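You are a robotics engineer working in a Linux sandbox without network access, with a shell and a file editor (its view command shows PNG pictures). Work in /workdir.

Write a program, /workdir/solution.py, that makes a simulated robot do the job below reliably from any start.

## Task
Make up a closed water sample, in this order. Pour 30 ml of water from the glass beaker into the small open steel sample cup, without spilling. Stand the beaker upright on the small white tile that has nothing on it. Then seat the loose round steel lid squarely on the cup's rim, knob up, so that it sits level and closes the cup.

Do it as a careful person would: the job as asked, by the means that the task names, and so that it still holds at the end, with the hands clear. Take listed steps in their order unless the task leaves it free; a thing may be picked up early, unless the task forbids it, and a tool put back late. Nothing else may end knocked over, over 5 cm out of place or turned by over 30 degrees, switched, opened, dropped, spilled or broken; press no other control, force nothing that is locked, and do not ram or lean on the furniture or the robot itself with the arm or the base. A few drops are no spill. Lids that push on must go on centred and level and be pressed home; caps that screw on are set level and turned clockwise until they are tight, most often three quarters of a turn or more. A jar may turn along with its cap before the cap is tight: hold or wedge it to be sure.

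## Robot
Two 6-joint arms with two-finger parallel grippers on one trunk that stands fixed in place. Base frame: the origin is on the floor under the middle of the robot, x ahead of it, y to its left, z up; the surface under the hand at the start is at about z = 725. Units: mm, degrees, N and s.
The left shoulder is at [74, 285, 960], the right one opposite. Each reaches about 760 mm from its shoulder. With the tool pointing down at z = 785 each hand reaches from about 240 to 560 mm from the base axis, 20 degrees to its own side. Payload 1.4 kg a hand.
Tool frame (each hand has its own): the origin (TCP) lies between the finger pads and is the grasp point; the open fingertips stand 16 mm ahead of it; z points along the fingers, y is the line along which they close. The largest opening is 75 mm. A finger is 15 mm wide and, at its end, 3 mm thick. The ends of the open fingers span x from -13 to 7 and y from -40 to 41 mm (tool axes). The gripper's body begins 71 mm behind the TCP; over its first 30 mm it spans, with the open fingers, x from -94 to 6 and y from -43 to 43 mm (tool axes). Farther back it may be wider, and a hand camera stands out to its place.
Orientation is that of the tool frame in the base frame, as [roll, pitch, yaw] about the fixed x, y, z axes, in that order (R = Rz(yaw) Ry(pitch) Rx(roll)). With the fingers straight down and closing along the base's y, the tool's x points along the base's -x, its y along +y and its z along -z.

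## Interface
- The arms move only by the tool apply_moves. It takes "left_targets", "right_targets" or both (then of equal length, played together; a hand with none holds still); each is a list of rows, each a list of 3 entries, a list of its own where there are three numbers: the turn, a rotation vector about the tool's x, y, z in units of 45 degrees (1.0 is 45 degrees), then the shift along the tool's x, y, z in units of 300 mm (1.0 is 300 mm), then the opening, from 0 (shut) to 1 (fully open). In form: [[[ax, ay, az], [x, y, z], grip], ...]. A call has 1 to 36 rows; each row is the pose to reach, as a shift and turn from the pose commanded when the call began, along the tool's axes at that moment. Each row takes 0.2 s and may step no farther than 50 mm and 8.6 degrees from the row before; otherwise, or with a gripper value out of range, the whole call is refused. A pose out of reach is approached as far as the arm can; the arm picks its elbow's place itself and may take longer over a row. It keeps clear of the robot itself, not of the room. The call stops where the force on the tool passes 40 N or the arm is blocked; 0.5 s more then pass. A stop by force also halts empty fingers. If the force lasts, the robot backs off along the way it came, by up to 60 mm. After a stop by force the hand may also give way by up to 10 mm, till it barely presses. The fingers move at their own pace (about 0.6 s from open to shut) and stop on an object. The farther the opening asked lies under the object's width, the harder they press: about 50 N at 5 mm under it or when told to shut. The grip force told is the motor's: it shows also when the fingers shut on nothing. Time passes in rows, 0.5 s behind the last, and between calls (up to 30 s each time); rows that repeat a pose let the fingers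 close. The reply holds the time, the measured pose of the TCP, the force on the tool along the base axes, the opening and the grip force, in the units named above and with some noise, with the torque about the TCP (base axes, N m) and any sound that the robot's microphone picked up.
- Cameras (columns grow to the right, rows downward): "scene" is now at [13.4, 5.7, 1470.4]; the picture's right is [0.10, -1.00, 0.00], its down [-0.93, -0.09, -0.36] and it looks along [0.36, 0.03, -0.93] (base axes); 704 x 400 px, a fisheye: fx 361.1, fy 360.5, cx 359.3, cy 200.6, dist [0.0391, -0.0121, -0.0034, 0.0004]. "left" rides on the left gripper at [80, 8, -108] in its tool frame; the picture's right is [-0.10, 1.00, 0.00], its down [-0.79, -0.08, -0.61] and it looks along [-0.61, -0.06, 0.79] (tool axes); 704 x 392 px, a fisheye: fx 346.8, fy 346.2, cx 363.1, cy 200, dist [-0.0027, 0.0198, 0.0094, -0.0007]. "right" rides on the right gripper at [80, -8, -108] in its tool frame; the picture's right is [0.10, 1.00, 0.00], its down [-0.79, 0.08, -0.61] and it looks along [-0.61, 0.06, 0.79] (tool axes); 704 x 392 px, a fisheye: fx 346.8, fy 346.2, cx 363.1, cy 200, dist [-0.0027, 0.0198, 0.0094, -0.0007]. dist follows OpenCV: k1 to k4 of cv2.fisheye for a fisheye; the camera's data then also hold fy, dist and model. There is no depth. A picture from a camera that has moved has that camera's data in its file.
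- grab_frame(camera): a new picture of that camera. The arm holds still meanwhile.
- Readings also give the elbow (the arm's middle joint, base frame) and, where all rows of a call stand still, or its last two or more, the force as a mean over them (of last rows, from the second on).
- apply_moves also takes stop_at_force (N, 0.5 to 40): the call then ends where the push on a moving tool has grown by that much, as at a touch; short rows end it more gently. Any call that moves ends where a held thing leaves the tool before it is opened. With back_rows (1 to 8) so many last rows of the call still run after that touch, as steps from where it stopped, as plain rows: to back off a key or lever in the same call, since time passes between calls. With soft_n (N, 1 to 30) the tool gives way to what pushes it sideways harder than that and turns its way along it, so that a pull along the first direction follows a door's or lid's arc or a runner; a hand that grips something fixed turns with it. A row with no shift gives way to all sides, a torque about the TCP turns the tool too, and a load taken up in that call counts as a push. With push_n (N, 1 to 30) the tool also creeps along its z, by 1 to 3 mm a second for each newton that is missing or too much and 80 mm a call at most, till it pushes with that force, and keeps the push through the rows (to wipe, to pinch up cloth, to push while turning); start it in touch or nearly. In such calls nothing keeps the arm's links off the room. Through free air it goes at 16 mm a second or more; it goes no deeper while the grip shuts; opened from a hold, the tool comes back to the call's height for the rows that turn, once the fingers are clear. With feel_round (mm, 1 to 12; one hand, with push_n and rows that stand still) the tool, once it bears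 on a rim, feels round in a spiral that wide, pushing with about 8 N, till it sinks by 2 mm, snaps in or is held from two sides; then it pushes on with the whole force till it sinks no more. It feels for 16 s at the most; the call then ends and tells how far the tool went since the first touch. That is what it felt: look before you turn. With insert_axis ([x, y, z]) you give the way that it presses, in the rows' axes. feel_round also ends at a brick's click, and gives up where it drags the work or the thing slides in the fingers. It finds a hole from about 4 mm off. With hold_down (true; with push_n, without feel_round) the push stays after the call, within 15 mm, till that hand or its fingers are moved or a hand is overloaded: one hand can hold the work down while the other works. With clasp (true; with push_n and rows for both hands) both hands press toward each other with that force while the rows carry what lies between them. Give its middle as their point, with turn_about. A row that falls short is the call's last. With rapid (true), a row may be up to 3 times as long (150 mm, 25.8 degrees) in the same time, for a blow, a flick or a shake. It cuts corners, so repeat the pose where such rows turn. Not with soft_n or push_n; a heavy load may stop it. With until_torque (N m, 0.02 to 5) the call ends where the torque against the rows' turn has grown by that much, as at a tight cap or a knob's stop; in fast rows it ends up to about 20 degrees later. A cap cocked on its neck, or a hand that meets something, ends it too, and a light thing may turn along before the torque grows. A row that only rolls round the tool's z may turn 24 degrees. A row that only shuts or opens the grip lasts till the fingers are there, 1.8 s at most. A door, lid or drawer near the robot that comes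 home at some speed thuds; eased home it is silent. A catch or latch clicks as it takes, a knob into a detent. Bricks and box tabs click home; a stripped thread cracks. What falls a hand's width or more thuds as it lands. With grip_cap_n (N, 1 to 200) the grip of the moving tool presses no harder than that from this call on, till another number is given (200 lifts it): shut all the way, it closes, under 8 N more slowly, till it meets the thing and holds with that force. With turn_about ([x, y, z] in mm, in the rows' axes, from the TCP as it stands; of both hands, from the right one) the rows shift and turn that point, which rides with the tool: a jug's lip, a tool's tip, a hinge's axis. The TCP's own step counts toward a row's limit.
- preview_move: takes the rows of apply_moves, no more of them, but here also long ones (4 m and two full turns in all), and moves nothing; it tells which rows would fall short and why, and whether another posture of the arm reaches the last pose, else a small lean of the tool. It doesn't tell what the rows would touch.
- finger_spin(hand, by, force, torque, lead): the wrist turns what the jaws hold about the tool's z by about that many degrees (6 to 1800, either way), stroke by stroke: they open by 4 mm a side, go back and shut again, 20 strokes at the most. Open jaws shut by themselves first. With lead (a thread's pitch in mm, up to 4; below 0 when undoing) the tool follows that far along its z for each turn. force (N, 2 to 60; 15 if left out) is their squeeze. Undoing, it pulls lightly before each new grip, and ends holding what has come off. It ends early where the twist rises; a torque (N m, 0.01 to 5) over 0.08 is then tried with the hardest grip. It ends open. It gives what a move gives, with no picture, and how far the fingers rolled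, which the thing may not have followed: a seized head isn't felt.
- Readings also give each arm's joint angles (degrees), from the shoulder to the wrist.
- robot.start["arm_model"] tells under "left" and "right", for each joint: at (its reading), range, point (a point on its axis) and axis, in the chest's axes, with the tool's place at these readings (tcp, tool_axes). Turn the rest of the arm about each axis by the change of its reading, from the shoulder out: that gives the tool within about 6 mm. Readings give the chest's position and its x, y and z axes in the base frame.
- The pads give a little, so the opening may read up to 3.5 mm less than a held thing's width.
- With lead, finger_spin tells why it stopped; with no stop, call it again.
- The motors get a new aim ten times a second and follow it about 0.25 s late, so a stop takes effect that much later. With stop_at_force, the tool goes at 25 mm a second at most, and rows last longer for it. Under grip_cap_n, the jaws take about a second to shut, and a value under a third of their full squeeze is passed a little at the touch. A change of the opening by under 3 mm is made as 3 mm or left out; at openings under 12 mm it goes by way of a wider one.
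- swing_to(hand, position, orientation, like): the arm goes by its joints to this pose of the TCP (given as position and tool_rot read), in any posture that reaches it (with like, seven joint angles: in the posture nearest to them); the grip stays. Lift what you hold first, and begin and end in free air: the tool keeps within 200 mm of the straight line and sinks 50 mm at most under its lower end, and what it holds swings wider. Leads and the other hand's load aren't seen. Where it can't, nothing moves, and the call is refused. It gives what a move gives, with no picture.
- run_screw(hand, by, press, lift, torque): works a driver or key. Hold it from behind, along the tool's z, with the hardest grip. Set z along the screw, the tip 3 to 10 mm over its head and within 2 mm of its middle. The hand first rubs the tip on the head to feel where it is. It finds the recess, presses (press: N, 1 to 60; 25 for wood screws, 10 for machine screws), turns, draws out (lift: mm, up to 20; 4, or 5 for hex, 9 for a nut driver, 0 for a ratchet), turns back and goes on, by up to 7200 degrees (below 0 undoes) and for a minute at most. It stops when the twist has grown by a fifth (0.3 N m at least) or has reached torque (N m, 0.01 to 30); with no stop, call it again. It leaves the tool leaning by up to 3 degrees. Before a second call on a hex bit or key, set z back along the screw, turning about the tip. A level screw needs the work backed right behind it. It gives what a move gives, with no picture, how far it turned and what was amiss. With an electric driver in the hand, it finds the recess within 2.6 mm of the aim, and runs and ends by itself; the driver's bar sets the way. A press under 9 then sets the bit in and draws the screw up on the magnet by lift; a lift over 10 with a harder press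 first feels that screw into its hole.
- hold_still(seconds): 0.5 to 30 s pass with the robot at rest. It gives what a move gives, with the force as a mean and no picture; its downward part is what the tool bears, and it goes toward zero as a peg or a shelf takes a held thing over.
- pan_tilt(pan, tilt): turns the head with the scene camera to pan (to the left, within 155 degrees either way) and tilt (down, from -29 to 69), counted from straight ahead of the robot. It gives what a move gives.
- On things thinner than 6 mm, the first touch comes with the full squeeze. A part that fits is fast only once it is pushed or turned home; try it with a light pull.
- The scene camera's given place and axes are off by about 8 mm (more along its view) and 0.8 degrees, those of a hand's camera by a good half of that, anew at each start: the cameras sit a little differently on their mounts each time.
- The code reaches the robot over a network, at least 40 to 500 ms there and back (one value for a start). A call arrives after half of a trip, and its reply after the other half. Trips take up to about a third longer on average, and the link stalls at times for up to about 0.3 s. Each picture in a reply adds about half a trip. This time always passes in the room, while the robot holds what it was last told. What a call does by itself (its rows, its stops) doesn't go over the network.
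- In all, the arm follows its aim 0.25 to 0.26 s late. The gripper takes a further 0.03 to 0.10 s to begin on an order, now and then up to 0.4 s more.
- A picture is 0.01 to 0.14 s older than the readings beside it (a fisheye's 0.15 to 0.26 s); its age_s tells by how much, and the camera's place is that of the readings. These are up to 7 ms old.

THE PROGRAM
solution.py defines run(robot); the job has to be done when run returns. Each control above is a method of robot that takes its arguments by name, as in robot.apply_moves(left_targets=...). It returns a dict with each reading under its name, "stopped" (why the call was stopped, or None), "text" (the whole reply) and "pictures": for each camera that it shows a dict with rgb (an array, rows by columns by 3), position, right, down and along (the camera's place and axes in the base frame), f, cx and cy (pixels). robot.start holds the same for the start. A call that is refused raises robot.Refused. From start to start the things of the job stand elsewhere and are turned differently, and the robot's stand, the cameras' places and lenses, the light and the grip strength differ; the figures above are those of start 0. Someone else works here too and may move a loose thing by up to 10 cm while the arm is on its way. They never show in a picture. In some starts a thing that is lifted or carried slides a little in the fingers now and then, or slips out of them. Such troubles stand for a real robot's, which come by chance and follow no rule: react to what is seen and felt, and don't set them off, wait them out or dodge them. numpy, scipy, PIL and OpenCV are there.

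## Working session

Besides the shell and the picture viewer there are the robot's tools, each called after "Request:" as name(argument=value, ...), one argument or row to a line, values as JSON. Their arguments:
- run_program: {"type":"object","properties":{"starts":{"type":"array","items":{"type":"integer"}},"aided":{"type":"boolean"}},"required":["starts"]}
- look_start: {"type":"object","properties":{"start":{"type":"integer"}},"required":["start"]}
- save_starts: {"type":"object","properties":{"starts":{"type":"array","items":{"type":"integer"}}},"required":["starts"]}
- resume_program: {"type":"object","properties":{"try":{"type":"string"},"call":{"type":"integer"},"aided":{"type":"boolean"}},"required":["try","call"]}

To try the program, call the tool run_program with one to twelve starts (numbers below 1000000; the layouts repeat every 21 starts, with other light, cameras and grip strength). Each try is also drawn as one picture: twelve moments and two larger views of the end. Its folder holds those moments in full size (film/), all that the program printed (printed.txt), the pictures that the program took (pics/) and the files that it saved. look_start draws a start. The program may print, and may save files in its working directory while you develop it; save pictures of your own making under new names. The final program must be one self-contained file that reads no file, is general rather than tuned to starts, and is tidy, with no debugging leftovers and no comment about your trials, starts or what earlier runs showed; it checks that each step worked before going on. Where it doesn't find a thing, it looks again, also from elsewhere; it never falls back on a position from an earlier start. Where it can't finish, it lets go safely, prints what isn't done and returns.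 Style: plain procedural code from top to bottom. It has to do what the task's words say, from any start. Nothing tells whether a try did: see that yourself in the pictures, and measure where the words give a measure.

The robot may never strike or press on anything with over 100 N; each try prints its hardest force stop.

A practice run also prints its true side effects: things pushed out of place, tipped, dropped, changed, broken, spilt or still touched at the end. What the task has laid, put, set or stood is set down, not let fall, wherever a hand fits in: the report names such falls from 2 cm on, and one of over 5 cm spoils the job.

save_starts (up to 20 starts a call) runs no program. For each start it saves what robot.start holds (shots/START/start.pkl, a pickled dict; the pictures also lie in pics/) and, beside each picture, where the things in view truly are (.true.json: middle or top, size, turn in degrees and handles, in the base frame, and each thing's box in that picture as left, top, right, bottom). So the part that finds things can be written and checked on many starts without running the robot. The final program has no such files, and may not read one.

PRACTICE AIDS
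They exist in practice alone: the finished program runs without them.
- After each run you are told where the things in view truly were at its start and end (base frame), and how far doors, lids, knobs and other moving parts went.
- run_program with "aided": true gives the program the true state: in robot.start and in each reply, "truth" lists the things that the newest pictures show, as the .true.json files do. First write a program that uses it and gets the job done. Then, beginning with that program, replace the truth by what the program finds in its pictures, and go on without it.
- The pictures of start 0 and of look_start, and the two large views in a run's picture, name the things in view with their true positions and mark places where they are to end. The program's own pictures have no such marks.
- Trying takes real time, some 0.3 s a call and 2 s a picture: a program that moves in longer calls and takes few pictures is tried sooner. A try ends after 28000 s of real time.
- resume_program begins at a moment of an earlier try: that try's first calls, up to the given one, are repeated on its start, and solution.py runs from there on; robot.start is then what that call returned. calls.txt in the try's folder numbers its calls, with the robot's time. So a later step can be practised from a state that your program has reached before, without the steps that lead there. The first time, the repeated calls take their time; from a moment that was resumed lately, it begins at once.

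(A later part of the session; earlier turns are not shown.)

Request:
run_program(
  starts=[9,15,12,16,11,8],
  aided=true,
)

```text
start 9: the program ran to its end; ended at 327 s after 267 calls; force stops 0; side effects: none; picture: runs/022_start9/film.png
truly, at the start (base frame, mm): lab beaker middle [369.0, 9.0, 772.0], turned -116.0 degrees; steel sample cup middle [484.0, -182.0, 746.0], turned 123.0 degrees; small white tile middle [613.0, -140.0, 728.0], turned -90.0 degrees; flat cup lid middle [470.0, -282.0, 737.0], turned 0.0 degrees; sixth sample cup rim top [484.0, -182.0, 766.0], turned 8.0 degrees; watch glass middle [590.0, -360.0, 730.0], turned -90.0 degrees; test tube middle [565.0, -513.0, 804.0], turned 161.0 degrees; test tube middle [566.0, -543.0, 804.0], turned 161.0 degrees
truly, at the end (base frame, mm): lab beaker middle [610.0, -127.0, 778.0], turned 88.0 degrees; steel sample cup middle [489.0, -182.0, 746.0], turned 121.0 degrees; small white tile middle [613.0, -140.0, 728.0], turned -90.0 degrees; flat cup lid middle [489.0, -181.0, 776.0], turned 15.0 degrees; sixth sample cup rim top [489.0, -182.0, 766.0], turned 6.0 degrees; test tube middle [565.0, -513.0, 804.0], turned 161.0 degrees; test tube middle [566.0, -543.0, 804.0], turned 161.0 degrees; test tube middle [568.0, -573.0, 804.0], turned 161.0 degrees; test tube middle [600.0, -541.0, 804.0], turned 147.0 degrees; test tube middle [575.0, -633.0, 804.0], turned 110.0 degrees; watch glass middle [590.0, -360.0, 730.0], turned -90.0 degrees; test tube middle [606.0, -601.0, 804.0], turned 111.0 degrees; test tube rack middle [590.0, -590.0, 762.0], turned -87.0 degrees
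truly, parts that move: lab balance tare button slides from 0 (shut) to 2 (open) mm: -0 at the start, -0 to -0 on the way, -0 at the end; top drawer slides from 0 (shut) to 455 (open) mm: 0 at the start, 0 to 0 on the way, 0 at the end; lab balance side door slides from 0 (shut) to 108 (open) mm: 0 at the start, 0 to 0 on the way, 0 at the end; hot plate dial turns from 0 (shut) to 270 (open) degrees: 0 at the start, 0 to 0 on the way, 0 at the end; second drawer slides from 0 (shut) to 455 (open) mm: 0 at the start, 0 to 0 on the way, 0 at the end
stand_beaker: the beaker doesn't come down on the tile
Done: 29 ml in the closed cup, the beaker on the tile.
real 1232 s

start 15: the program ran to its end; ended at 1249 s after 1517 calls; force stops 0; side effects: none; picture: runs/022_start15/film.png
truly, at the start (base frame, mm): lab beaker middle [343.0, 171.0, 772.0], turned 158.0 degrees; steel sample cup middle [241.0, -90.0, 746.0], turned 66.0 degrees; small white tile middle [463.0, -61.0, 728.0], turned -90.0 degrees; flat cup lid middle [206.0, -237.0, 737.0], turned 76.0 degrees; sixth sample cup rim top [241.0, -90.0, 766.0], turned -49.0 degrees; watch glass middle [490.0, -310.0, 730.0], turned -90.0 degrees; test tube middle [465.0, -462.0, 804.0], turned 161.0 degrees; test tube middle [466.0, -493.0, 804.0], turned 161.0 degrees; test tube middle [500.0, -491.0, 804.0], turned 147.0 degrees; test tube middle [468.0, -523.0, 804.0], turned 161.0 degrees
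truly, at the end (base frame, mm): lab beaker middle [334.0, 21.0, 772.0], turned 97.0 degrees; steel sample cup middle [241.0, -90.0, 746.0], turned 66.0 degrees; small white tile middle [463.0, -61.0, 728.0], turned -90.0 degrees; flat cup lid middle [206.0, -237.0, 737.0], turned 76.0 degrees; sixth sample cup rim top [241.0, -90.0, 766.0], turned -49.0 degrees; test tube middle [465.0, -462.0, 804.0], turned 161.0 degrees; test tube middle [466.0, -493.0, 804.0], turned 161.0 degrees; test tube middle [468.0, -523.0, 804.0], turned 161.0 degrees; test tube middle [500.0, -491.0, 804.0], turned 147.0 degrees; test tube middle [475.0, -583.0, 804.0], turned 110.0 degrees; test tube middle [506.0, -551.0, 804.0], turned 111.0 degrees; test tube rack middle [490.0, -540.0, 762.0], turned -87.0 degrees; test tube middle [507.0, -611.0, 804.0], turned 147.0 degrees; watch glass middle [490.0, -310.0, 730.0], turned -90.0 degrees; napkin pack middle [569.0, 373.0, 776.0], turned -81.0 degrees
truly, parts that move: hot plate dial turns from 0 (shut) to 270 (open) degrees: 0 at the start, 0 to 0 on the way, 0 at the end; lab balance tare button slides from 0 (shut) to 2 (open) mm: -0 at the start, -0 to -0 on the way, -0 at the end
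pour: the cup shows only 0 ml
pour: the cup is out of reach for pouring
pour: the cup shows only 0 ml
pour: the cup shows only 0 ml
Not done: pour the sample; stand the beaker on the tile; seat the lid on the cup
real 5051 s

start 12: the program ran to its end; ended at 377 s after 298 calls; force stops 0; side effects: beaker is still touched; picture: runs/022_start12/film.png
truly, at the start (base frame, mm): lab beaker middle [650.0, 163.0, 772.0], turned 151.0 degrees; steel sample cup middle [387.0, 9.0, 746.0], turned 91.0 degrees; small white tile middle [672.0, -80.0, 728.0], turned -103.0 degrees; flat cup lid middle [420.0, -239.0, 737.0], turned -17.0 degrees; sixth sample cup rim top [387.0, 9.0, 766.0], turned -24.0 degrees; test tube middle [665.0, -413.0, 804.0], turned 161.0 degrees; watch glass middle [690.0, -260.0, 730.0], turned -90.0 degrees; test tube middle [666.0, -443.0, 804.0], turned 161.0 degrees
truly, at the end (base frame, mm): lab beaker middle [346.0, 247.0, 806.0], turned 112.0 degrees; steel sample cup middle [387.0, 9.0, 746.0], turned 91.0 degrees; small white tile middle [672.0, -80.0, 728.0], turned -103.0 degrees; flat cup lid middle [420.0, -239.0, 737.0], turned -17.0 degrees; sixth sample cup rim top [387.0, 9.0, 766.0], turned -24.0 degrees
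truly, parts that move: hot plate dial turns from 0 (shut) to 270 (open) degrees: 0 at the start, 0 to 0 on the way, 0 at the end; top drawer slides from 0 (shut) to 455 (open) mm: 0 at the start, 0 to 0 on the way, 0 at the end; lab balance tare button slides from 0 (shut) to 2 (open) mm: -0 at the start, -0 to -0 on the way, -0 at the end; lab balance side door slides from 0 (shut) to 108 (open) mm: 0 at the start, 0 to 0 on the way, 0 at the end; centrifuge speed knob turns from 0 (shut) to 270 (open) degrees: 0 at the start, 0 to 0 on the way, 0 at the end
stand_beaker: the tile is out of reach
stand_beaker: the tile is out of reach
stand_beaker: the tile is out of reach
stand_beaker: the beaker isn't where the fingers should hold it
clearing the left hand: the left arm was stopped: stopped in row 23 (left hand): the arm was blocked; the commanded pose is now the measured one
Not done: stand the beaker on the tile; seat the lid on the cup
real 1319 s

start 16: the program ran to its end; ended at 481 s after 296 calls; force stops 0; side effects: none; picture: runs/022_start16/film.png
truly, at the start (base frame, mm): lab beaker middle [532.0, 177.0, 772.0], turned -104.0 degrees; steel sample cup middle [292.0, 107.0, 746.0], turned -9.0 degrees; small white tile middle [563.0, 10.0, 728.0], turned -90.0 degrees; flat cup lid middle [431.0, -153.0, 737.0], turned -141.0 degrees; sixth sample cup rim top [292.0, 107.0, 766.0], turned -124.0 degrees; watch glass middle [540.0, -210.0, 730.0], turned -90.0 degrees; test tube middle [515.0, -363.0, 804.0], turned 161.0 degrees
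truly, at the end (base frame, mm): lab beaker middle [565.0, 13.0, 778.0], turned 103.0 degrees; steel sample cup middle [305.0, 116.0, 746.0], turned -22.0 degrees; small white tile middle [563.0, 10.0, 728.0], turned -90.0 degrees; flat cup lid middle [306.0, 116.0, 776.0], turned -105.0 degrees; sixth sample cup rim top [305.0, 116.0, 766.0], turned -137.0 degrees; test tube middle [518.0, -423.0, 804.0], turned 161.0 degrees; test tube middle [516.0, -393.0, 804.0], turned 161.0 degrees; test tube middle [515.0, -363.0, 804.0], turned 161.0 degrees; test tube middle [525.0, -483.0, 804.0], turned 110.0 degrees; test tube middle [550.0, -391.0, 804.0], turned 147.0 degrees; test tube middle [556.0, -451.0, 804.0], turned 111.0 degrees; test tube middle [557.0, -511.0, 804.0], turned 147.0 degrees; test tube rack middle [540.0, -440.0, 762.0], turned -87.0 degrees; watch glass middle [540.0, -210.0, 730.0], turned -90.0 degrees
truly, parts that move: lab balance tare button slides from 0 (shut) to 2 (open) mm: -0 at the start, -0 to -0 on the way, -0 at the end; hot plate dial turns from 0 (shut) to 270 (open) degrees: 0 at the start, 0 to 0 on the way, 0 at the end; top drawer slides from 0 (shut) to 455 (open) mm: 0 at the start, 0 to 0 on the way, 0 at the end; lab balance side door slides from 0 (shut) to 108 (open) mm: 0 at the start, 0 to 0 on the way, 0 at the end; centrifuge speed knob turns from 0 (shut) to 270 (open) degrees: 0 at the start, 0 to 0 on the way, 0 at the end
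Done: 29 ml in the closed cup, the beaker on the tile.
real 1597 s

start 11: the program ran to its end; ended at 354 s after 247 calls; force stops 0; side effects: none; picture: runs/022_start11/film.png
truly, at the start (base frame, mm): lab beaker middle [321.0, 247.0, 772.0], turned -107.0 degrees; steel sample cup middle [370.0, 67.0, 746.0], turned -135.0 degrees; small white tile middle [548.0, 22.0, 728.0], turned -83.0 degrees; flat cup lid middle [413.0, -234.0, 737.0], turned -168.0 degrees; sixth sample cup rim top [370.0, 67.0, 766.0], turned 110.0 degrees; watch glass middle [540.0, -260.0, 730.0], turned -90.0 degrees; test tube middle [515.0, -413.0, 804.0], turned 161.0 degrees; test tube middle [516.0, -443.0, 804.0], turned 161.0 degrees; test tube middle [550.0, -441.0, 804.0], turned 147.0 degrees; test tube middle [518.0, -473.0, 804.0], turned 161.0 degrees
truly, at the end (base frame, mm): lab beaker middle [553.0, 23.0, 778.0], turned 96.0 degrees; steel sample cup middle [374.0, 72.0, 746.0], turned -133.0 degrees; small white tile middle [548.0, 22.0, 728.0], turned -83.0 degrees; flat cup lid middle [375.0, 72.0, 776.0], turned -129.0 degrees; sixth sample cup rim top [374.0, 72.0, 766.0], turned 112.0 degrees; test tube middle [515.0, -413.0, 804.0], turned 161.0 degrees; test tube middle [516.0, -443.0, 804.0], turned 161.0 degrees; test tube middle [518.0, -473.0, 804.0], turned 161.0 degrees; test tube middle [525.0, -533.0, 804.0], turned 110.0 degrees; test tube middle [550.0, -441.0, 804.0], turned 147.0 degrees; test tube middle [556.0, -501.0, 804.0], turned 111.0 degrees; test tube rack middle [540.0, -490.0, 762.0], turned -87.0 degrees; test tube middle [557.0, -561.0, 804.0], turned 147.0 degrees; watch glass middle [540.0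, -260.0, 730.0], turned -90.0 degrees; napkin pack middle [619.0, 423.0, 776.0], turned -81.0 degrees
truly, parts that move: hot plate dial turns from 0 (shut) to 270 (open) degrees: 0 at the start, 0 to 0 on the way, 0 at the end; lab balance tare button slides from 0 (shut) to 2 (open) mm: -0 at the start, -0 to -0 on the way, -0 at the end; lab balance side door slides from 0 (shut) to 108 (open) mm: 0 at the start, 0 to 0 on the way, 0 at the end; centrifuge speed knob turns from 0 (shut) to 270 (open) degrees: 0 at the start, 0 to 0 on the way, 0 at the end
Done: 30 ml in the closed cup, the beaker on the tile.
real 1227 s

start 8: the program ran to its end; ended at 401 s after 328 calls; force stops 0; side effects: none; picture: runs/022_start8/film.png
truly, at the start (base frame, mm): lab beaker middle [518.0, 42.0, 772.0], turned 95.0 degrees; steel sample cup middle [398.0, -140.0, 746.0], turned -47.0 degrees; small white tile middle [592.0, -178.0, 728.0], turned -78.0 degrees; flat cup lid middle [450.0, -380.0, 737.0], turned 47.0 degrees; sixth sample cup rim top [398.0, -140.0, 766.0], turned -162.0 degrees; test tube middle [565.0, -512.0, 804.0], turned 161.0 degrees; watch glass middle [590.0, -360.0, 730.0], turned -90.0 degrees; napkin pack middle [669.0, 323.0, 776.0], turned -80.0 degrees; test tube middle [566.0, -543.0, 804.0], turned 161.0 degrees
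truly, at the end (base frame, mm): lab beaker middle [580.0, -166.0, 778.0], turned 88.0 degrees; steel sample cup middle [404.0, -135.0, 746.0], turned -59.0 degrees; small white tile middle [592.0, -178.0, 728.0], turned -78.0 degrees; flat cup lid middle [403.0, -136.0, 776.0], turned 83.0 degrees; sixth sample cup rim top [404.0, -135.0, 766.0], turned -174.0 degrees; test tube middle [565.0, -512.0, 804.0], turned 161.0 degrees; test tube middle [566.0, -543.0, 804.0], turned 161.0 degrees; test tube middle [568.0, -573.0, 804.0], turned 161.0 degrees; test tube middle [600.0, -541.0, 804.0], turned 147.0 degrees; test tube middle [575.0, -633.0, 804.0], turned 110.0 degrees; watch glass middle [590.0, -360.0, 730.0], turned -90.0 degrees; test tube middle [606.0, -601.0, 804.0], turned 111.0 degrees; test tube rack middle [590.0, -590.0, 762.0], turned -87.0 degrees
truly, parts that move: hot plate dial turns from 0 (shut) to 270 (open) degrees: 0 at the start, 0 to 0 on the way, 0 at the end; lab balance tare button slides from 0 (shut) to 2 (open) mm: -0 at the start, -0 to -0 on the way, -0 at the end; top drawer slides from 0 (shut) to 455 (open) mm: 0 at the start, 0 to 0 on the way, 0 at the end; lab balance side door slides from 0 (shut) to 108 (open) mm: 0 at the start, 0 to 0 on the way, 0 at the end; second drawer slides from 0 (shut) to 455 (open) mm: 0 at the start, 0 to 0 on the way, 0 at the end
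pour: the left arm was stopped: stopped in row 4 (left hand): the held thing left the tool; the commanded pose is now the measured one
Done: 31 ml in the closed cup, the beaker on the tile.
real 1361 s
```

```bash
cd /workdir; s=15; grep -E "TILT|RESULT|SEAT|TROUBLE|SHORT|press|^hold|^find|^way|^grasp|^turn to|^spout|^knob|^stand|^survey" runs/022_start$s/notes.txt | cut -c1-130 | head -45; grep -n "^way" runs/022_start$s/notes.txt
```

```text
survey cup [240. -90. 766.] 1.07
survey beaker [340. 175. 820.] 0.74
survey lid [ 207.5 -237.5  728.5] 0.82
survey tile [462. -56. 731.] 1.97
survey lid [ 207.5 -240.   728.5] 0.83
survey lid [ 207.5 -237.5  728.5] 0.81
find beaker [335.9 172.4 813.1] [-2.9 -0.1  0. ] 0.51
spout -22 lead 0.041
spout -24 lead 0.146
spout -26 lead 0.106
spout -24 lead 0.246
turn to [323.6  54.8 812.9] by -98.8
grasp 15.1 90 rel 40.0
hold [ -3.8  -0.2 -24.3] [-3.2 -0.6  1.3] [ 0.4 -0.1 -0. ] 68.7
hold [ -6.9  -1.9 -14.1] [-3.1 -1.7 10.2] [0.2 1.  0. ] 68.2
press [0.  0.1 0.7] [-0.6, 0.9, 7.3] None ["left joints allow a turn about the tool's z of: [80.0, -160.0]"]
find beaker [322.7  56.3 814.9] [-0.5  2.2  0. ] 0.55
spout -126 lead 0.038
spout -126 lead 0.053
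spout -126 lead 0.240
grasp -71.0 34 rel -28.0
hold [-41.8   0.3 -21.7] [-5.9  0.1  1.5] [-2.7  3.  -0. ] 69.3
way -150.2 side -54.9
find cup [248.1 -71.1 779.9] [5.7 0.8 0. ] 0.82
hold [-33.5  -2.4 -22.1] [ 8.3 -2.7 -0.5] [ 2.7 -1.2 -0. ] 69.3
spout -6 lead 0.241
TILT 48 poured 0.0 lip off [ 0.6 -2.6  3. ] [-0.4 -0.5 -0.7]
TILT 49.5 poured 0.0 lip off [ 0.5 -0.9  0.9] [-0.7 -0.1 -0.2]
TILT 51.0 poured 0.0 lip off [ 1.2 -0.3  1. ] [-1.1  0.2 -0.2]
TILT 52.5 poured 0.0 lip off [0.9 1.7 0.4] [-0.9  0.3  0. ]
TILT 54.0 poured 0.0 lip off [1.5 2.1 1.2] [-0.6  0.3  0.1]
TILT 55.5 poured 0.0 lip off [2.3 2.3 2.6] [-0.5  0.1  0.4]
TILT 57.0 poured 0.0 lip off [2.9 1.5 2.1] [-0.5 -0.1  0.7]
TILT 58.5 poured 0.0 lip off [3.7 1.6 3.5] [-0.9  0.3  0.7]
TILT 60.0 poured 0.0 lip off [4.3 2.  4.4] [-1.5  1.7  0.7]
TILT 61.5 poured 0.0 lip off [5.  2.4 4.9] [-2.3  3.   0.7]
TILT 63.0 poured 0.0 lip off [5.7 2.7 5.4] [-3.1  4.3  0.7]
SHORT row 4 (row 4: the arm would meet the robot's body; short by 2.0 mm and 3.0 degrees)
TILT 64.5 poured 0.0 lip off [6.5 2.9 5.9] [-3.7  5.6  0.6]
TILT 64.5 poured 0.0 lip off [6.4 2.9 5.9] [-3.7  5.6  0.6]
TILT 64.5 poured 0.0 lip off [6.4 2.8 5.9] [-3.7  5.5  0.5]
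TILT 64.5 poured 0.0 lip off [6.5 3.  5.8] [-3.7  5.6  0.6]
TILT 64.5 poured 0.0 lip off [6.5 3.  5.7] [-3.7  5.6  0.6]
TILT 64.5 poured 0.0 lip off [6.4 2.8 5.8] [-3.7  5.5  0.6]
TILT 64.5 poured 0.0 lip off [6.4 2.6 5.9] [-3.7  5.5  0.6]
91:way -150.2 side -54.9
1477:way -159.9 side -61.0
2937:way -149.9 side -55.1
```

```bash
cd /workdir; s=15; sed -n 88,185p runs/022_start$s/notes.txt | grep -vE "follow cup|water" | cut -c1-150; grep -E "TROUBLE|^way|^grasp|^turn to|^spout" runs/022_start15/notes.txt | cut -c1-100 | tail -22
```

```text
#24 call 86 t=110.2 left check_hold | beaker=[324,53,829]/0/56
  follow beaker [334.5  47.5 895.5] [3.8 4.4 0. ] 0.28
hold [-41.8   0.3 -21.7] [-5.9  0.1  1.5] [-2.7  3.  -0. ] 69.3
way -150.2 side -54.9
   move left [295.2 -55.8 858.9] err [ 1.  -1.8  2.4] [-0.6 -0.2  0. ] F [-3.3, 3.1, -1.2] w 69.3
   move right [ 311.6 -201.7  851.9] err [-3.8 -0.3 -2.6] [-0.7  0.4 -0. ] F [2.8, -1.5, 1.0] w 0.0
#25 call 98 t=121.6 right watch | beaker=[292,-56,836]/4/31
find cup [248.1 -71.1 779.9] [5.7 0.8 0. ] 0.82
#26 call 99 t=121.6 left check_hold | beaker=[292,-57,836]/4/31
  follow beaker [292.8 -52.1 896.9] [-2.4 -0.1  0. ] 0.28
hold [-33.5  -2.4 -22.1] [ 8.3 -2.7 -0.5] [ 2.7 -1.2 -0. ] 69.3
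   move left [319.9 -31.4 838. ] err [0.1 0.1 0.7] [0.1 0.1 0.1] F [-1.8, 2.3, -1.3] w 69.3
#27 call 102 t=128.7 right sight | beaker=[329,-24,826]/39/33
  sight [313.6 -28.7 864.9] tilt 39.2 error [-16.6 -14.3   3.5] [2.7 2.6 2.8] 0.60
   move left [286.9 -51.4 819.7] err [-0.7 -0.4  0.7] [0.2 0.3 0.4] F [-1.6, 5.4, -0.7] w 69.3
#28 call 104 t=132.9 right sight | beaker=[296,-42,808]/43/33
  sight [279.8 -45.5 844.7] tilt 43.3 error [-15.5 -20.7   3.4] [2.9 2.8 3.6] 0.62
   move left [284.4 -59.3 814.3] err [ 0.1  0.9 -0.6] [0.1 0.3 0.4] F [-0.4, 2.0, 0.1] w 69.3
#29 call 106 t=134.4 right sight | beaker=[293,-51,805]/46/33
  sight [276.  -51.7 838.9] tilt 46.2 error [-16.  -25.    3.6] [1.4 1.9 2.3] 0.56
   move left [283.  -65.8 811.5] err [-0.5 -1.4  1. ] [-0.5 -0.7 -0.6] F [0.4, 3.6, -0.6] w 69.3
#30 call 108 t=135.9 right sight | beaker=[293,-55,801]/47/33
  sight [272.4 -59.4 835.6] tilt 47.8 error [-14.1 -21.4   1.8] [2.6 2.7 3.9] 0.57
spout -6 lead 0.241
   move left [282.4 -61.8 807.8] err [-1.6  3.9 -2.6] [0.1 0.6 0.5] F [1.3, -0.2, 0.1] w 69.3
#31 call 110 t=138.3 right sight | beaker=[293,-56,802]/48/43
  sight [272.2 -60.3 835.6] tilt 48.2 error [-13.4 -22.3   1.2] [2.8 2.5 4.1] 0.64
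TILT 48 poured 0.0 lip off [ 0.6 -2.6  3. ] [-0.4 -0.5 -0.7]
   move left [283.6 -64.5 808.5] err [0.2 0.6 0.6] [ 0.3 -0.  -0.3] F [0.8, 0.4, 1.0] w 69.3
#32 call 112 t=139.6 right sight | beaker=[292,-55,800]/49/44
  sight [271.5 -59.  832.1] tilt 49.3 error [-13.7 -23.6   1.6] [2.8 2.3 4.2] 0.61
TILT 49.5 poured 0.0 lip off [ 0.5 -0.9  0.9] [-0.7 -0.1 -0.2]
   move left [283.1 -64.7 807.3] err [-0.5 -0.2  0. ] [ 0.5 -0.3 -0.2] F [0.5, -0.3, -1.0] w 69.3
#33 call 114 t=141.0 right sight | beaker=[293,-54,799]/50/44
  sight [271.5 -58.7 831.1] tilt 50.2 error [-13.8 -23.5   1.3] [2.9 2.3 4.4] 0.60
TILT 51.0 poured 0.0 lip off [ 1.2 -0.3  1. ] [-1.1  0.2 -0.2]
   move left [283.  -64.3 807. ] err [ 0.2 -1.4  0.8] [-0.   0.  -0.1] F [0.1, 1.1, -0.8] w 69.3
#34 call 116 t=142.3 right sight | beaker=[292,-52,799]/51/45
  sight [270.6 -57.1 829.6] tilt 51.8 error [-14.3 -24.1   0.8] [2.9 2.  4.5] 0.60
TILT 52.5 poured 0.0 lip off [0.9 1.7 0.4] [-0.9  0.3  0. ]
   move left [282.3 -63.6 806.1] err [-0.7 -0.6 -0.4] [-0.  -0.  -0.1] F [-0.8, 4.2, 0.4] w 69.3
#35 call 118 t=143.7 right sight | beaker=[292,-52,800]/53/45
  sight [270.5 -57.1 829.6] tilt 53.4 error [-14.5 -24.6   0.1] [2.8 1.9 4.6] 0.58
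TILT 54.0 poured 0.0 lip off [1.5 2.1 1.2] [-0.6  0.3  0.1]
   move left [282.3 -63.9 806. ] err [-1.4 -1.  -1.3] [ 0.1  0.1 -0.2] F [-1.6, 5.2, 0.5] w 69.3
#36 call 120 t=145.0 right sight | beaker=[293,-52,801]/55/46
  sight [270.6 -57.3 830. ] tilt 55.1 error [-14.5 -24.8  -0.5] [2.7 1.8 4.6] 0.58
TILT 55.5 poured 0.0 lip off [2.3 2.3 2.6] [-0.5  0.1  0.4]
   move left [282.6 -63.9 806.3] err [-1.3 -0.1  0.2] [ 0.1  0.2 -0.5] F [0.3, 4.0, 0.1] w 69.3
#37 call 122 t=146.3 right sight | beaker=[294,-52,801]/56/47
  sight [270.5 -58.5 828.6] tilt 56.8 error [-14.6 -24.9  -1.2] [2.6 1.7 4.7] 0.60
TILT 57.0 poured 0.0 lip off [2.9 1.5 2.1] [-0.5 -0.1  0.7]
   move left [282.5 -64.6 805.2] err [-1.7 -0.3 -1.8] [ 0.5 -0.4 -0.3] F [0.5, 3.9, 1.1] w 69.3
#38 call 124 t=147.6 right sight | beaker=[294,-52,802]/57/48
  sight [270.5 -58.8 828.9] tilt 57.8 error [-14.6 -25.3  -1.3] [2.5 1.7 4.8] 0.61
TILT 58.5 poured 0.0 lip off [3.7 1.6 3.5] [-0.9  0.3  0.7]
   move left [282.6 -65.1 805.6] err [-1.5 -0.8 -1.4] [ 1.1 -1.3 -0.2] F [1.2, 3.2, 0.1] w 69.3
#39 call 126 t=148.9 right sight | 
  sight [270.4 -58.8 828.9] tilt 57.8 error [-14.7 -25.3  -1.2] [2.5 1.7 4.7] 0.61
TILT 60.0 poured 0.0 lip off [4.3 2.  4.4] [-1.5  1.7  0.7]
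   move left [282.3 -65.2 806.1] err [-1.8 -0.8 -0.9] [ 1.4 -1.7 -0.3] F [0.9, 3.1, -0.7] w 69.3
#40 call 128 t=150.6 right sight | 
  sight [270.4 -58.9 828.9] tilt 57.7 error [-14.6 -25.3  -1.3] [2.5 1.7 4.7] 0.63
TILT 61.5 poured 0.0 lip off [5.  2.4 4.9] [-2.3  3.   0.7]
   move left [282.2 -65.4 806.2] err [-1.9 -0.9 -0.8] [ 1.5 -2.  -0.3] F [2.0, 4.4, 0.6] w 69.3
#41 call 130 t=152.1 right sight | 
  sight [270.4 -59.  829. ] tilt 57.7 error [-14.6 -25.3  -1.4] [2.6 1.6 4.8] 0.60
TILT 63.0 poured 0.0 lip off [5.7 2.7 5.4] [-3.1  4.3  0.7]
SHORT row 4 (row 4: the arm would meet the robot's body; short by 2.0 mm and 3.0 degrees)
   move left [282.  -65.5 806.3] err [-2.  -1.  -0.7] [ 1.9 -2.4 -0.2] F [-0.2, 3.0, 0.2] w 69.3
#42 call 132 t=153.8 right sight | 
spout -22 lead 0.041
spout -24 lead 0.146
spout -26 lead 0.106
spout -24 lead 0.246
turn to [323.6  54.8 812.9] by -98.8
grasp 15.1 90 rel 40.0
spout -126 lead 0.038
spout -126 lead 0.053
spout -126 lead 0.240
grasp -71.0 34 rel -28.0
way -150.2 side -54.9
spout -6 lead 0.241
TROUBLE the cup shows only 0 ml
TROUBLE the cup is out of reach for pouring
way -159.9 side -61.0
spout 6 lead 0.159
TROUBLE the cup shows only 0 ml
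way -149.9 side -55.1
spout 116 lead 0.006
TROUBLE the cup shows only 0 ml
```

View /workdir/runs/022_start15/film.png

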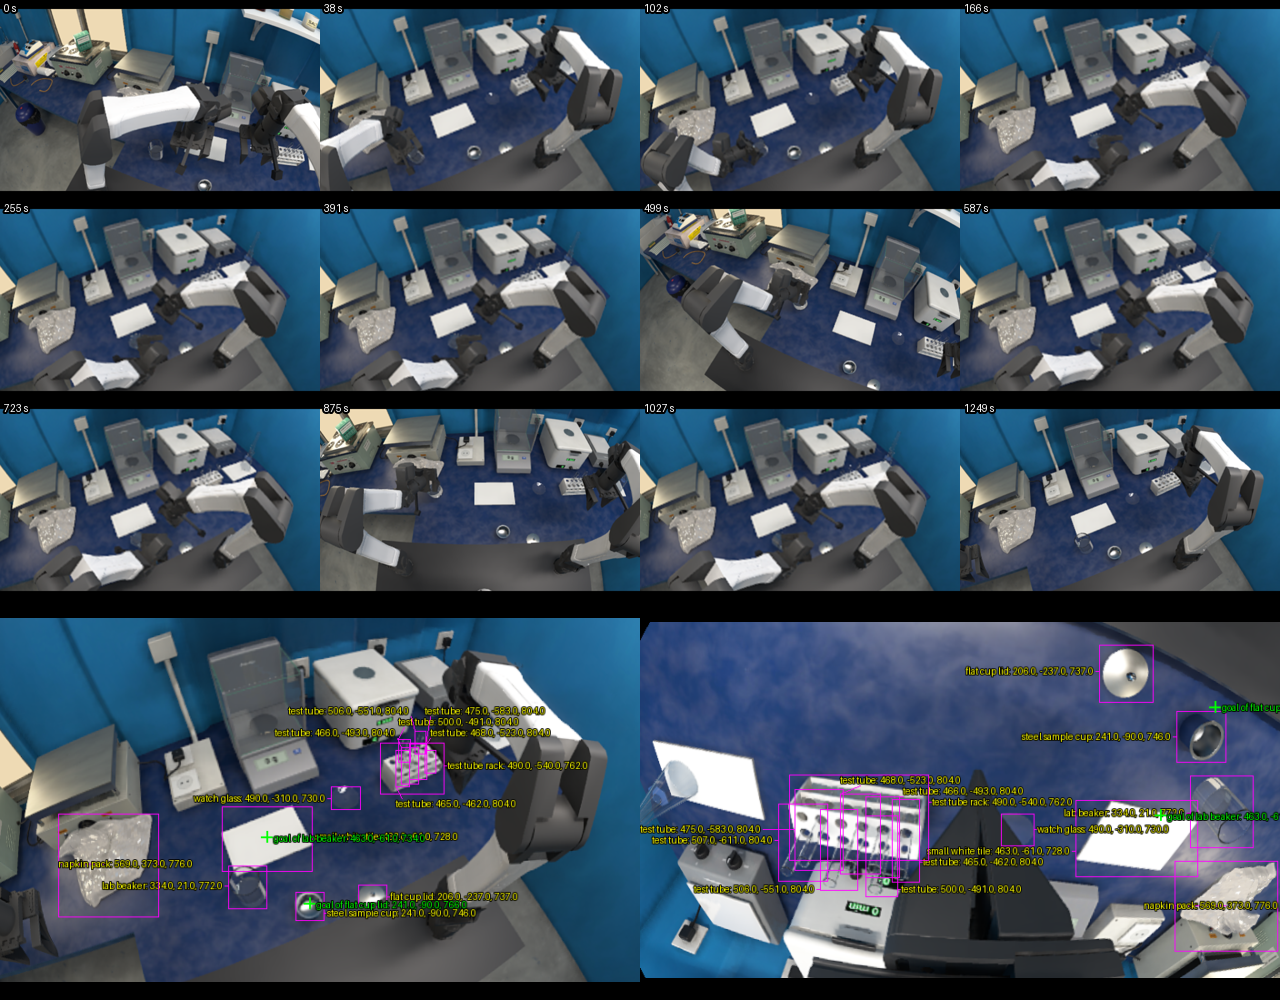

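```bash
cd /workdir; s=12; grep -E "^find|^way|^grasp|^turn to|^spout|RESULT" runs/022_start$s/notes.txt | cut -c1-100; awk '/RESULT/{f=1} f' runs/022_start$s/notes.txt | grep -vE "move right|mount|follow cup|water" | cut -c1-150
```

```text
find beaker [633.3 170.6 811.5] [-3.7  5.9  0. ] 0.40
spout -64 lead 0.023
spout -52 lead 0.030
spout -40 lead 0.036
spout -50 lead 0.040
spout -50 lead 0.072
turn to [489.2 203.  809.6] by -15.0
grasp -22.7 45 rel -10.0
find beaker [504.7 201.9 811.9] [1.7 5.  0. ] 0.53
spout -46 lead 0.019
spout -52 lead 0.011
spout -50 lead 0.025
spout -52 lead 0.091
spout -46 lead 0.149
grasp 8.9 34 rel 21.1
way -124.6 side -54.5
find cup [383.9   2.2 763.3] [-1.4  0.9  0. ] 0.81
spout 8 lead 0.223
RESULT 29.0
find tile [655.7 -83.4 722.7] [-1.8  2.1  0. ] 0.98
find tile [656.1 -81.5 722.1] [-1.5  2.2  0. ] 0.98
find tile [655.2 -81.1 722.9] [-1.8  2.1  0. ] 0.99
find tile [654.9 -81.  723.2] [-1.9  2.   0. ] 0.98
RESULT 29.0
   move left [436.8  71.7 833.8] err [ 2.3 -2.4 -6.2] [-0.   0.4 -0.5] F [-4.3, 0.1, 0.3] w 68.5
#52 call 187 t=213.1 right sight | beaker=[424,67,857]/7/51
  sight [413.3  59.2 905.5] tilt 8.0 error [ 20.8  13.9 -19.1] [-1.4  6.9  0.2] 0.41
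#53 call 188 t=213.1 left check_hold | 
  follow beaker [434.1  74.  887.3] [-0.2 -1.4  0. ] 0.39
hold [-37.9   0.5 -28.3] [-0.2  0.2 -1.2] [ 1.9 -1.2  0. ] 68.5
#54 call 195 t=225.0 right watch | beaker=[425,67,857]/7/51
find tile [655.7 -83.4 722.7] [-1.8  2.1  0. ] 0.98
stand 0.5 [645.7 -45.5 731. ]
   move left [645.  -45.9 828.7] err [ 0.7 -1.2  3.5] [-0.1 -0.4  0.1] F [-8.3, 6.2, -0.9] w 68.5
#55 call 201 t=231.6 right sight | beaker=[628,-50,847]/4/96
  follow tile [656.1 -83.2 722.1] [-1.8  2.1  0. ] 0.71
  sight [607.3 -53.3 892.4] tilt 5.6 error [ 38.    8.9 -19.9] [0.8 6.  0. ] 0.61
   spot off [-38.5  -7.8  16.4]
TROUBLE the tile is out of reach
#56 call 212 t=243.2 right calibrate | beaker=[629,-51,848]/5/96
   move left [439.4 239.5 862.7] err [0.7 7.8 1.6] [ 2.   0.7 -0.2] F [0.5, 0.0, -3.4] w 68.5
#57 call 216 t=252.4 scene survey | beaker=[429,228,885]/6/112
survey tile [674. -56. 731.] 1.95
#58 call 217 t=252.4 left check_hold | 
  follow beaker [441.  234.2 907.4] [-2.2  2.5  0. ] 0.43
hold [-38.5   1.1 -25.9] [-0.6  0.5  2.4] [-3.   1.4 -0. ] 68.5
#59 call 223 t=264.1 right watch | beaker=[429,228,884]/6/112
find tile [656.1 -81.5 722.1] [-1.5  2.2  0. ] 0.98
stand 0.5 [645.8 -43.6 731. ]
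   move left [645.6 -43.9 829.6] err [ 0.4 -1.2  0.4] [-0.6  0.2  0.4] F [1.5, -1.3, 0.6] w 68.5
#60 call 229 t=272.6 right sight | beaker=[630,-49,852]/8/96
  follow tile [657.6 -81.7 720.4] [-1.5  2.2  0. ] 0.69
  sight [604.7 -48.9 899.3] tilt 8.7 error [ 40.5   6.  -23.7] [2.1 8.3 0.1] 0.62
   spot off [-41.1  -5.3  23.3]
TROUBLE the tile is out of reach
#61 call 239 t=283.7 right calibrate | beaker=[629,-49,850]/8/96
   move left [439.8 239.7 863.6] err [0.8 7.  3.2] [ 2.2  0.7 -0.4] F [4.7, -2.0, -1.4] w 68.5
#62 call 243 t=292.4 scene survey | beaker=[428,229,885]/9/112
survey tile [674. -56. 731.] 1.95
#63 call 244 t=292.4 left check_hold | 
  follow beaker [435.4 235.1 907.1] [-2.2 -4.1  0. ] 0.44
hold [-37.2   0.6 -28.7] [ 1.3 -0.5 -2.8] [ 2.9 -1.6  0. ] 68.5
#64 call 250 t=304.0 right watch | beaker=[427,229,884]/9/112
find tile [655.2 -81.1 722.9] [-1.8  2.1  0. ] 0.99
stand 0.5 [645.  -43.2 731. ]
   move left [645.  -43.8 829. ] err [ 1.  -0.2  4.5] [-0.2 -0.5 -0.1] F [6.3, -2.6, -1.0] w 68.5
#65 call 257 t=313.3 right sight | beaker=[628,-48,845]/4/97
  follow tile [654.6 -81.2 723.5] [-1.8  2.1  0. ] 0.67
  sight [608.2 -49.5 889.1] tilt 4.8 error [ 36.2   6.4 -17.6] [0.8 5.3 0. ] 0.61
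   spot off [-36.8  -6.3  13.1]
TROUBLE the tile is out of reach
#66 call 267 t=324.9 right calibrate | beaker=[627,-49,844]/4/97
   move left [440.2 239.4 863. ] err [-0.2  6.1  5.7] [ 1.9 -0.2  0.1] F [1.8, -2.0, -2.2] w 68.5
#67 call 271 t=334.1 scene survey | beaker=[431,229,880]/5/112
survey tile [674. -56. 731.] 1.96
#68 call 272 t=334.1 left check_hold | beaker=[430,229,880]/5/112
  follow beaker [440.4 235.3 904.2] [-2.   0.4  0. ] 0.41
hold [-37.3   0.3 -28.6] [-0.1 -0.2  0.1] [-0.3  0.1  0. ] 68.5
#69 call 278 t=345.8 right watch | beaker=[430,230,880]/5/112
find tile [654.9 -81.  723.2] [-1.9  2.   0. ] 0.98
stand 0.5 [644.9 -43.1 731. ]
   move left [645.1 -43.4 829. ] err [-1.4  0.7 -1.2] [0.2 0.4 0.2] F [4.9, -3.3, -1.1] w 68.5
#70 call 285 t=355.2 right sight | beaker=[630,-49,851]/5/97
  follow tile [654.2 -81.2 724.2] [-1.9  2.   0. ] 0.71
  sight [609.8 -51.2 896. ] tilt 6.0 error [ 36.1   7.6 -18.8] [ 0.6  5.5 -0. ] 0.64
   spot off [-35.   -8.1  20. ]
stand 0.8 [637.8 -16.5 731. ]
   move left [669.6  -8.8 785.4] err [ 8.5 -4.6 18.6] [-1.1 -2.7 -0.1] F [0.6, -1.7, -3.9] w 68.5
#71 call 295 t=363.9 right sight | beaker=[675,-28,888]/11/98
  follow tile [655.  -81.1 723.1] [-1.9  2.   0. ] 0.98
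  sight [644.6 -11.  828.7] tilt 6.0 error [ 23.    5.8 -15.4] [ 6.2  4.4 -0.8] 0.11
  sight [635.1 -40.3 855.4] tilt 6.2 error [ 32.5  35.1 -42. ] [-2.1  3.3  0.4] 0.17
TROUBLE the beaker isn't where the fingers should hold it
SHORT row 5 (row 5: the arm is stretched; short by 14.0 mm and 0.0 degrees)
```

```bash
cd /workdir; s=9; grep -E "^find|^way|^grasp|^turn to|^spout|RESULT" runs/022_start$s/notes.txt | cut -c1-100; awk '/^stand/{f=1} /^find lid/{f=0} f' runs/022_start$s/notes.txt | grep -vE "move right|mount|follow cup|water" | cut -c1-150
```

```text
find beaker [368.9 -12.  817.9] [-5.4 -5.1  0. ] 0.71
spout 62 lead 0.126
spout 62 lead 0.307
turn to [368.5 -12.1 822.9] by 172.8
grasp -135.3 90 rel -90.0
find beaker [368.  -13.4 817.9] [-5.  -5.4  0. ] 0.69
spout -124 lead 0.134
spout -126 lead 0.274
grasp -71.2 34 rel -25.8
way -133.3 side -54.9
find cup [ 485.5 -179.9  768.7] [ 2.6 -0.5  0. ] 0.85
spout -4 lead 0.309
RESULT 24.5
RESULT 28.7
find tile [ 626.1 -130.9  720.6] [ 1.3 -5.3  0. ] 0.75
find tile [ 611.5 -131.9  737.4] [ 1.8 -0.5  0. ] 0.99
find lid [ 471.3 -273.5  729.4] [ 2.2 -0.4  0. ] 0.89
find cup [ 483.8 -176.9  767.7] [ 2.4 -0.6  0. ] 0.82
stand 0.5 [608.7 -95.7 731. ]
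   move left [608.  -95.4 830.6] err [ 0.7 -0.2  5.4] [-0.2 -0.7 -0.2] F [6.2, -5.4, -2.2] w 69.0
#59 call 167 t=189.8 right sight | beaker=[611,-87,804]/6/91
  follow tile [ 626.3 -130.8  720.3] [ 1.3 -5.3  0. ] 0.71
  sight [622.5 -81.  870.6] tilt 10.0 error [-13.9 -14.7  -0. ] [-3.2 -8.7  0. ] 0.58
   spot off [13.8 14.8 -5.4]
stand 0.3 [ 615.7 -109.8  731. ]
   move left [ 607.9 -126.7  806. ] err [ 0.1 -0.   2. ] [-0.3  0.  -0.1] F [2.3, -0.5, -0.9] w 68.9
#60 call 173 t=194.7 right sight | beaker=[617,-116,781]/4/90
  follow tile [ 626.1 -131.   720.5] [ 1.3 -5.3  0. ] 0.69
  sight [ 620.2 -107.2  847.9] tilt 0.4 error [-18.6 -17.4   1. ] [-3.3 -9.  -0. ] 0.47
   spot off [ 4.5  2.6 -3.1]
stand 0.3 [ 615.7 -109.8  731. ]
   move left [ 603.4 -129.5  791.1] err [ -4.4   3.2 -10.9] [ 1.2  1.5 -0.4] F [-6.5, 5.4, 4.1] w 68.9
#61 call 179 t=198.2 right sight | beaker=[619,-122,782]/6/90
  follow tile [ 626.5 -131.   720. ] [ 1.3 -5.3  0. ] 0.66
  sight [ 620.2 -112.4  848.4] tilt 1.9 error [-19.9 -17.1  -1.8] [-3.5 -8.9  0.1] 0.44
   spot off [ 4.5 -2.6 13.4]
press [ 0.1 -0.3 -0.4] [-3.4, 3.8, 5.2] None ["left joints allow a turn about the tool's z of: [110.0, -120.0]"]
#62 call 181 t=201.7 right sight | 
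  follow tile [ 626.2 -131.1  720.9] [ 1.3 -5.3  0. ] 0.65
  sight [ 621.1 -112.3  847.4] tilt 2.0 error [-20.8 -17.4  -1.1] [-3.4 -9.1  0.1] 0.47
press [ 0.7 -0.6 -0.2] [-5.0, 5.0, 5.7] None ["left joints allow a turn about the tool's z of: [110.0, -120.0]"]
#63 call 183 t=204.9 right sight | beaker=[620,-123,781]/6/90
  follow tile [ 626.6 -131.2  720.4] [ 1.3 -5.3  0. ] 0.66
  sight [ 622.3 -112.6  846.8] tilt 1.4 error [-21.5 -17.5  -0.8] [-3.8 -9.8  0.1] 0.45
press [ 0.5 -0.4 -0.4] [-5.2, 5.0, 5.7] None ["left joints allow a turn about the tool's z of: [110.0, -120.0]"]
#64 call 185 t=208.2 right sight | beaker=[620,-123,781]/5/90
  follow tile [ 626.7 -131.2  720.3] [ 1.3 -5.3  0. ] 0.67
  sight [ 623.1 -113.4  846.7] tilt 0.9 error [-22.  -17.   -1.1] [ -4.2 -10.4   0.1] 0.46
TROUBLE the beaker doesn't come down on the tile
#65 call 189 t=214.0 right calibrate | beaker=[620,-124,781]/5/90
   move left [439.2 240.  864.6] err [0.3 6.4 3.5] [ 2.3  0.7 -0.2] F [4.7, -1.6, -3.9] w 68.9
#66 call 193 t=223.6 scene survey | beaker=[443,233,842]/7/111
survey tile [ 598. -124.  731.] 1.82
#67 call 194 t=223.6 left check_hold | 
  follow beaker [441.2 235.2 903.9] [-2.4  1.4  0. ] 0.45
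hold [-36.4   0.5 -22.9] [0.8 0.3 3.2] [-2.1  0.6 -0. ] 68.9
#68 call 200 t=233.8 right watch | 
find tile [ 611.5 -131.9  737.4] [ 1.8 -0.5  0. ] 0.99
stand 0.3 [ 600.9 -110.8  731. ]
   move left [ 599.8 -110.1  833. ] err [ 0.8 -1.3  2.1] [-0.7 -0.2  0.4] F [-12.6, 10.3, 0.5] w 68.9
#69 call 205 t=241.3 right sight | beaker=[606,-97,811]/6/89
  follow tile [ 611.6 -131.9  737.3] [ 1.8 -0.5  0. ] 0.82
  sight [605.  -90.6 858.4] tilt 5.5 error [ -4.7 -19.4  15.5] [-3.  -3.8 -0. ] 0.58
   spot off [  4.1  20.2 -17.6]
stand 0.3 [ 600.9 -110.8  731. ]
   move left [ 597.9 -131.8  823.5] err [ 0.8 -0.3  5.2] [-0.1 -0.3 -0. ] F [4.4, -2.1, -2.1] w 68.9
#70 call 211 t=245.7 right sight | beaker=[605,-120,796]/1/89
  follow tile [ 611.6 -131.9  737.7] [ 1.8 -0.5  0. ] 0.80
  sight [ 602.5 -111.2  844. ] tilt 0.4 error [ -7.  -18.9  17.3] [-2.9 -3.9  0. ] 0.54
   spot off [ 1.6 -0.4 -7. ]
stand 0.3 [ 600.9 -110.8  731. ]
   move left [ 595.7 -131.2  809.3] err [ 1.  -0.1  1.6] [ 0.   0.2 -0.3] F [0.9, -0.3, 0.7] w 68.9
#71 call 216 t=247.9 right sight | beaker=[604,-120,786]/0/89
  follow tile [ 611.6 -131.9  737.7] [ 1.8 -0.5  0. ] 0.82
  sight [ 599.7 -110.9  833.7] tilt 0.2 error [ -7.  -18.7  17. ] [-3.1 -4.  -0. ] 0.51
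   spot off [-1.1 -0.1 -1.3]
press [ 5.3 -4.2 -7.2] [-7.5, 5.9, 3.5] None ["left joints allow a turn about the tool's z of: [120.0, -110.0]"]
#72 call 218 t=251.3 right sight | beaker=[610,-125,780]/2/89
  follow tile [ 611.7 -132.   737.6] [ 1.8 -0.5  0. ] 0.84
  sight [ 604.8 -114.7  827.3] tilt 2.2 error [ -8.  -18.1  16. ] [-3.1 -3.9 -0. ] 0.50
   move left [ 250.  430. 1000.] err [ 0.9  3.3 -1.8] [ 1.   1.3 -0.2] F [-4.6, -5.1, -4.4] w 75.0
#73 call 223 t=263.5 right stand_beaker | beaker=[610,-127,778]/0/88
  follow tile [ 611.9 -132.9  738.2] [ 1.8 -0.5  0. ] 0.89
  follow beaker [ 608.4 -116.7  824.4] [-0.1 -0.2  0. ] 0.65
#74 call 227 t=267.6 right look_down | 
```

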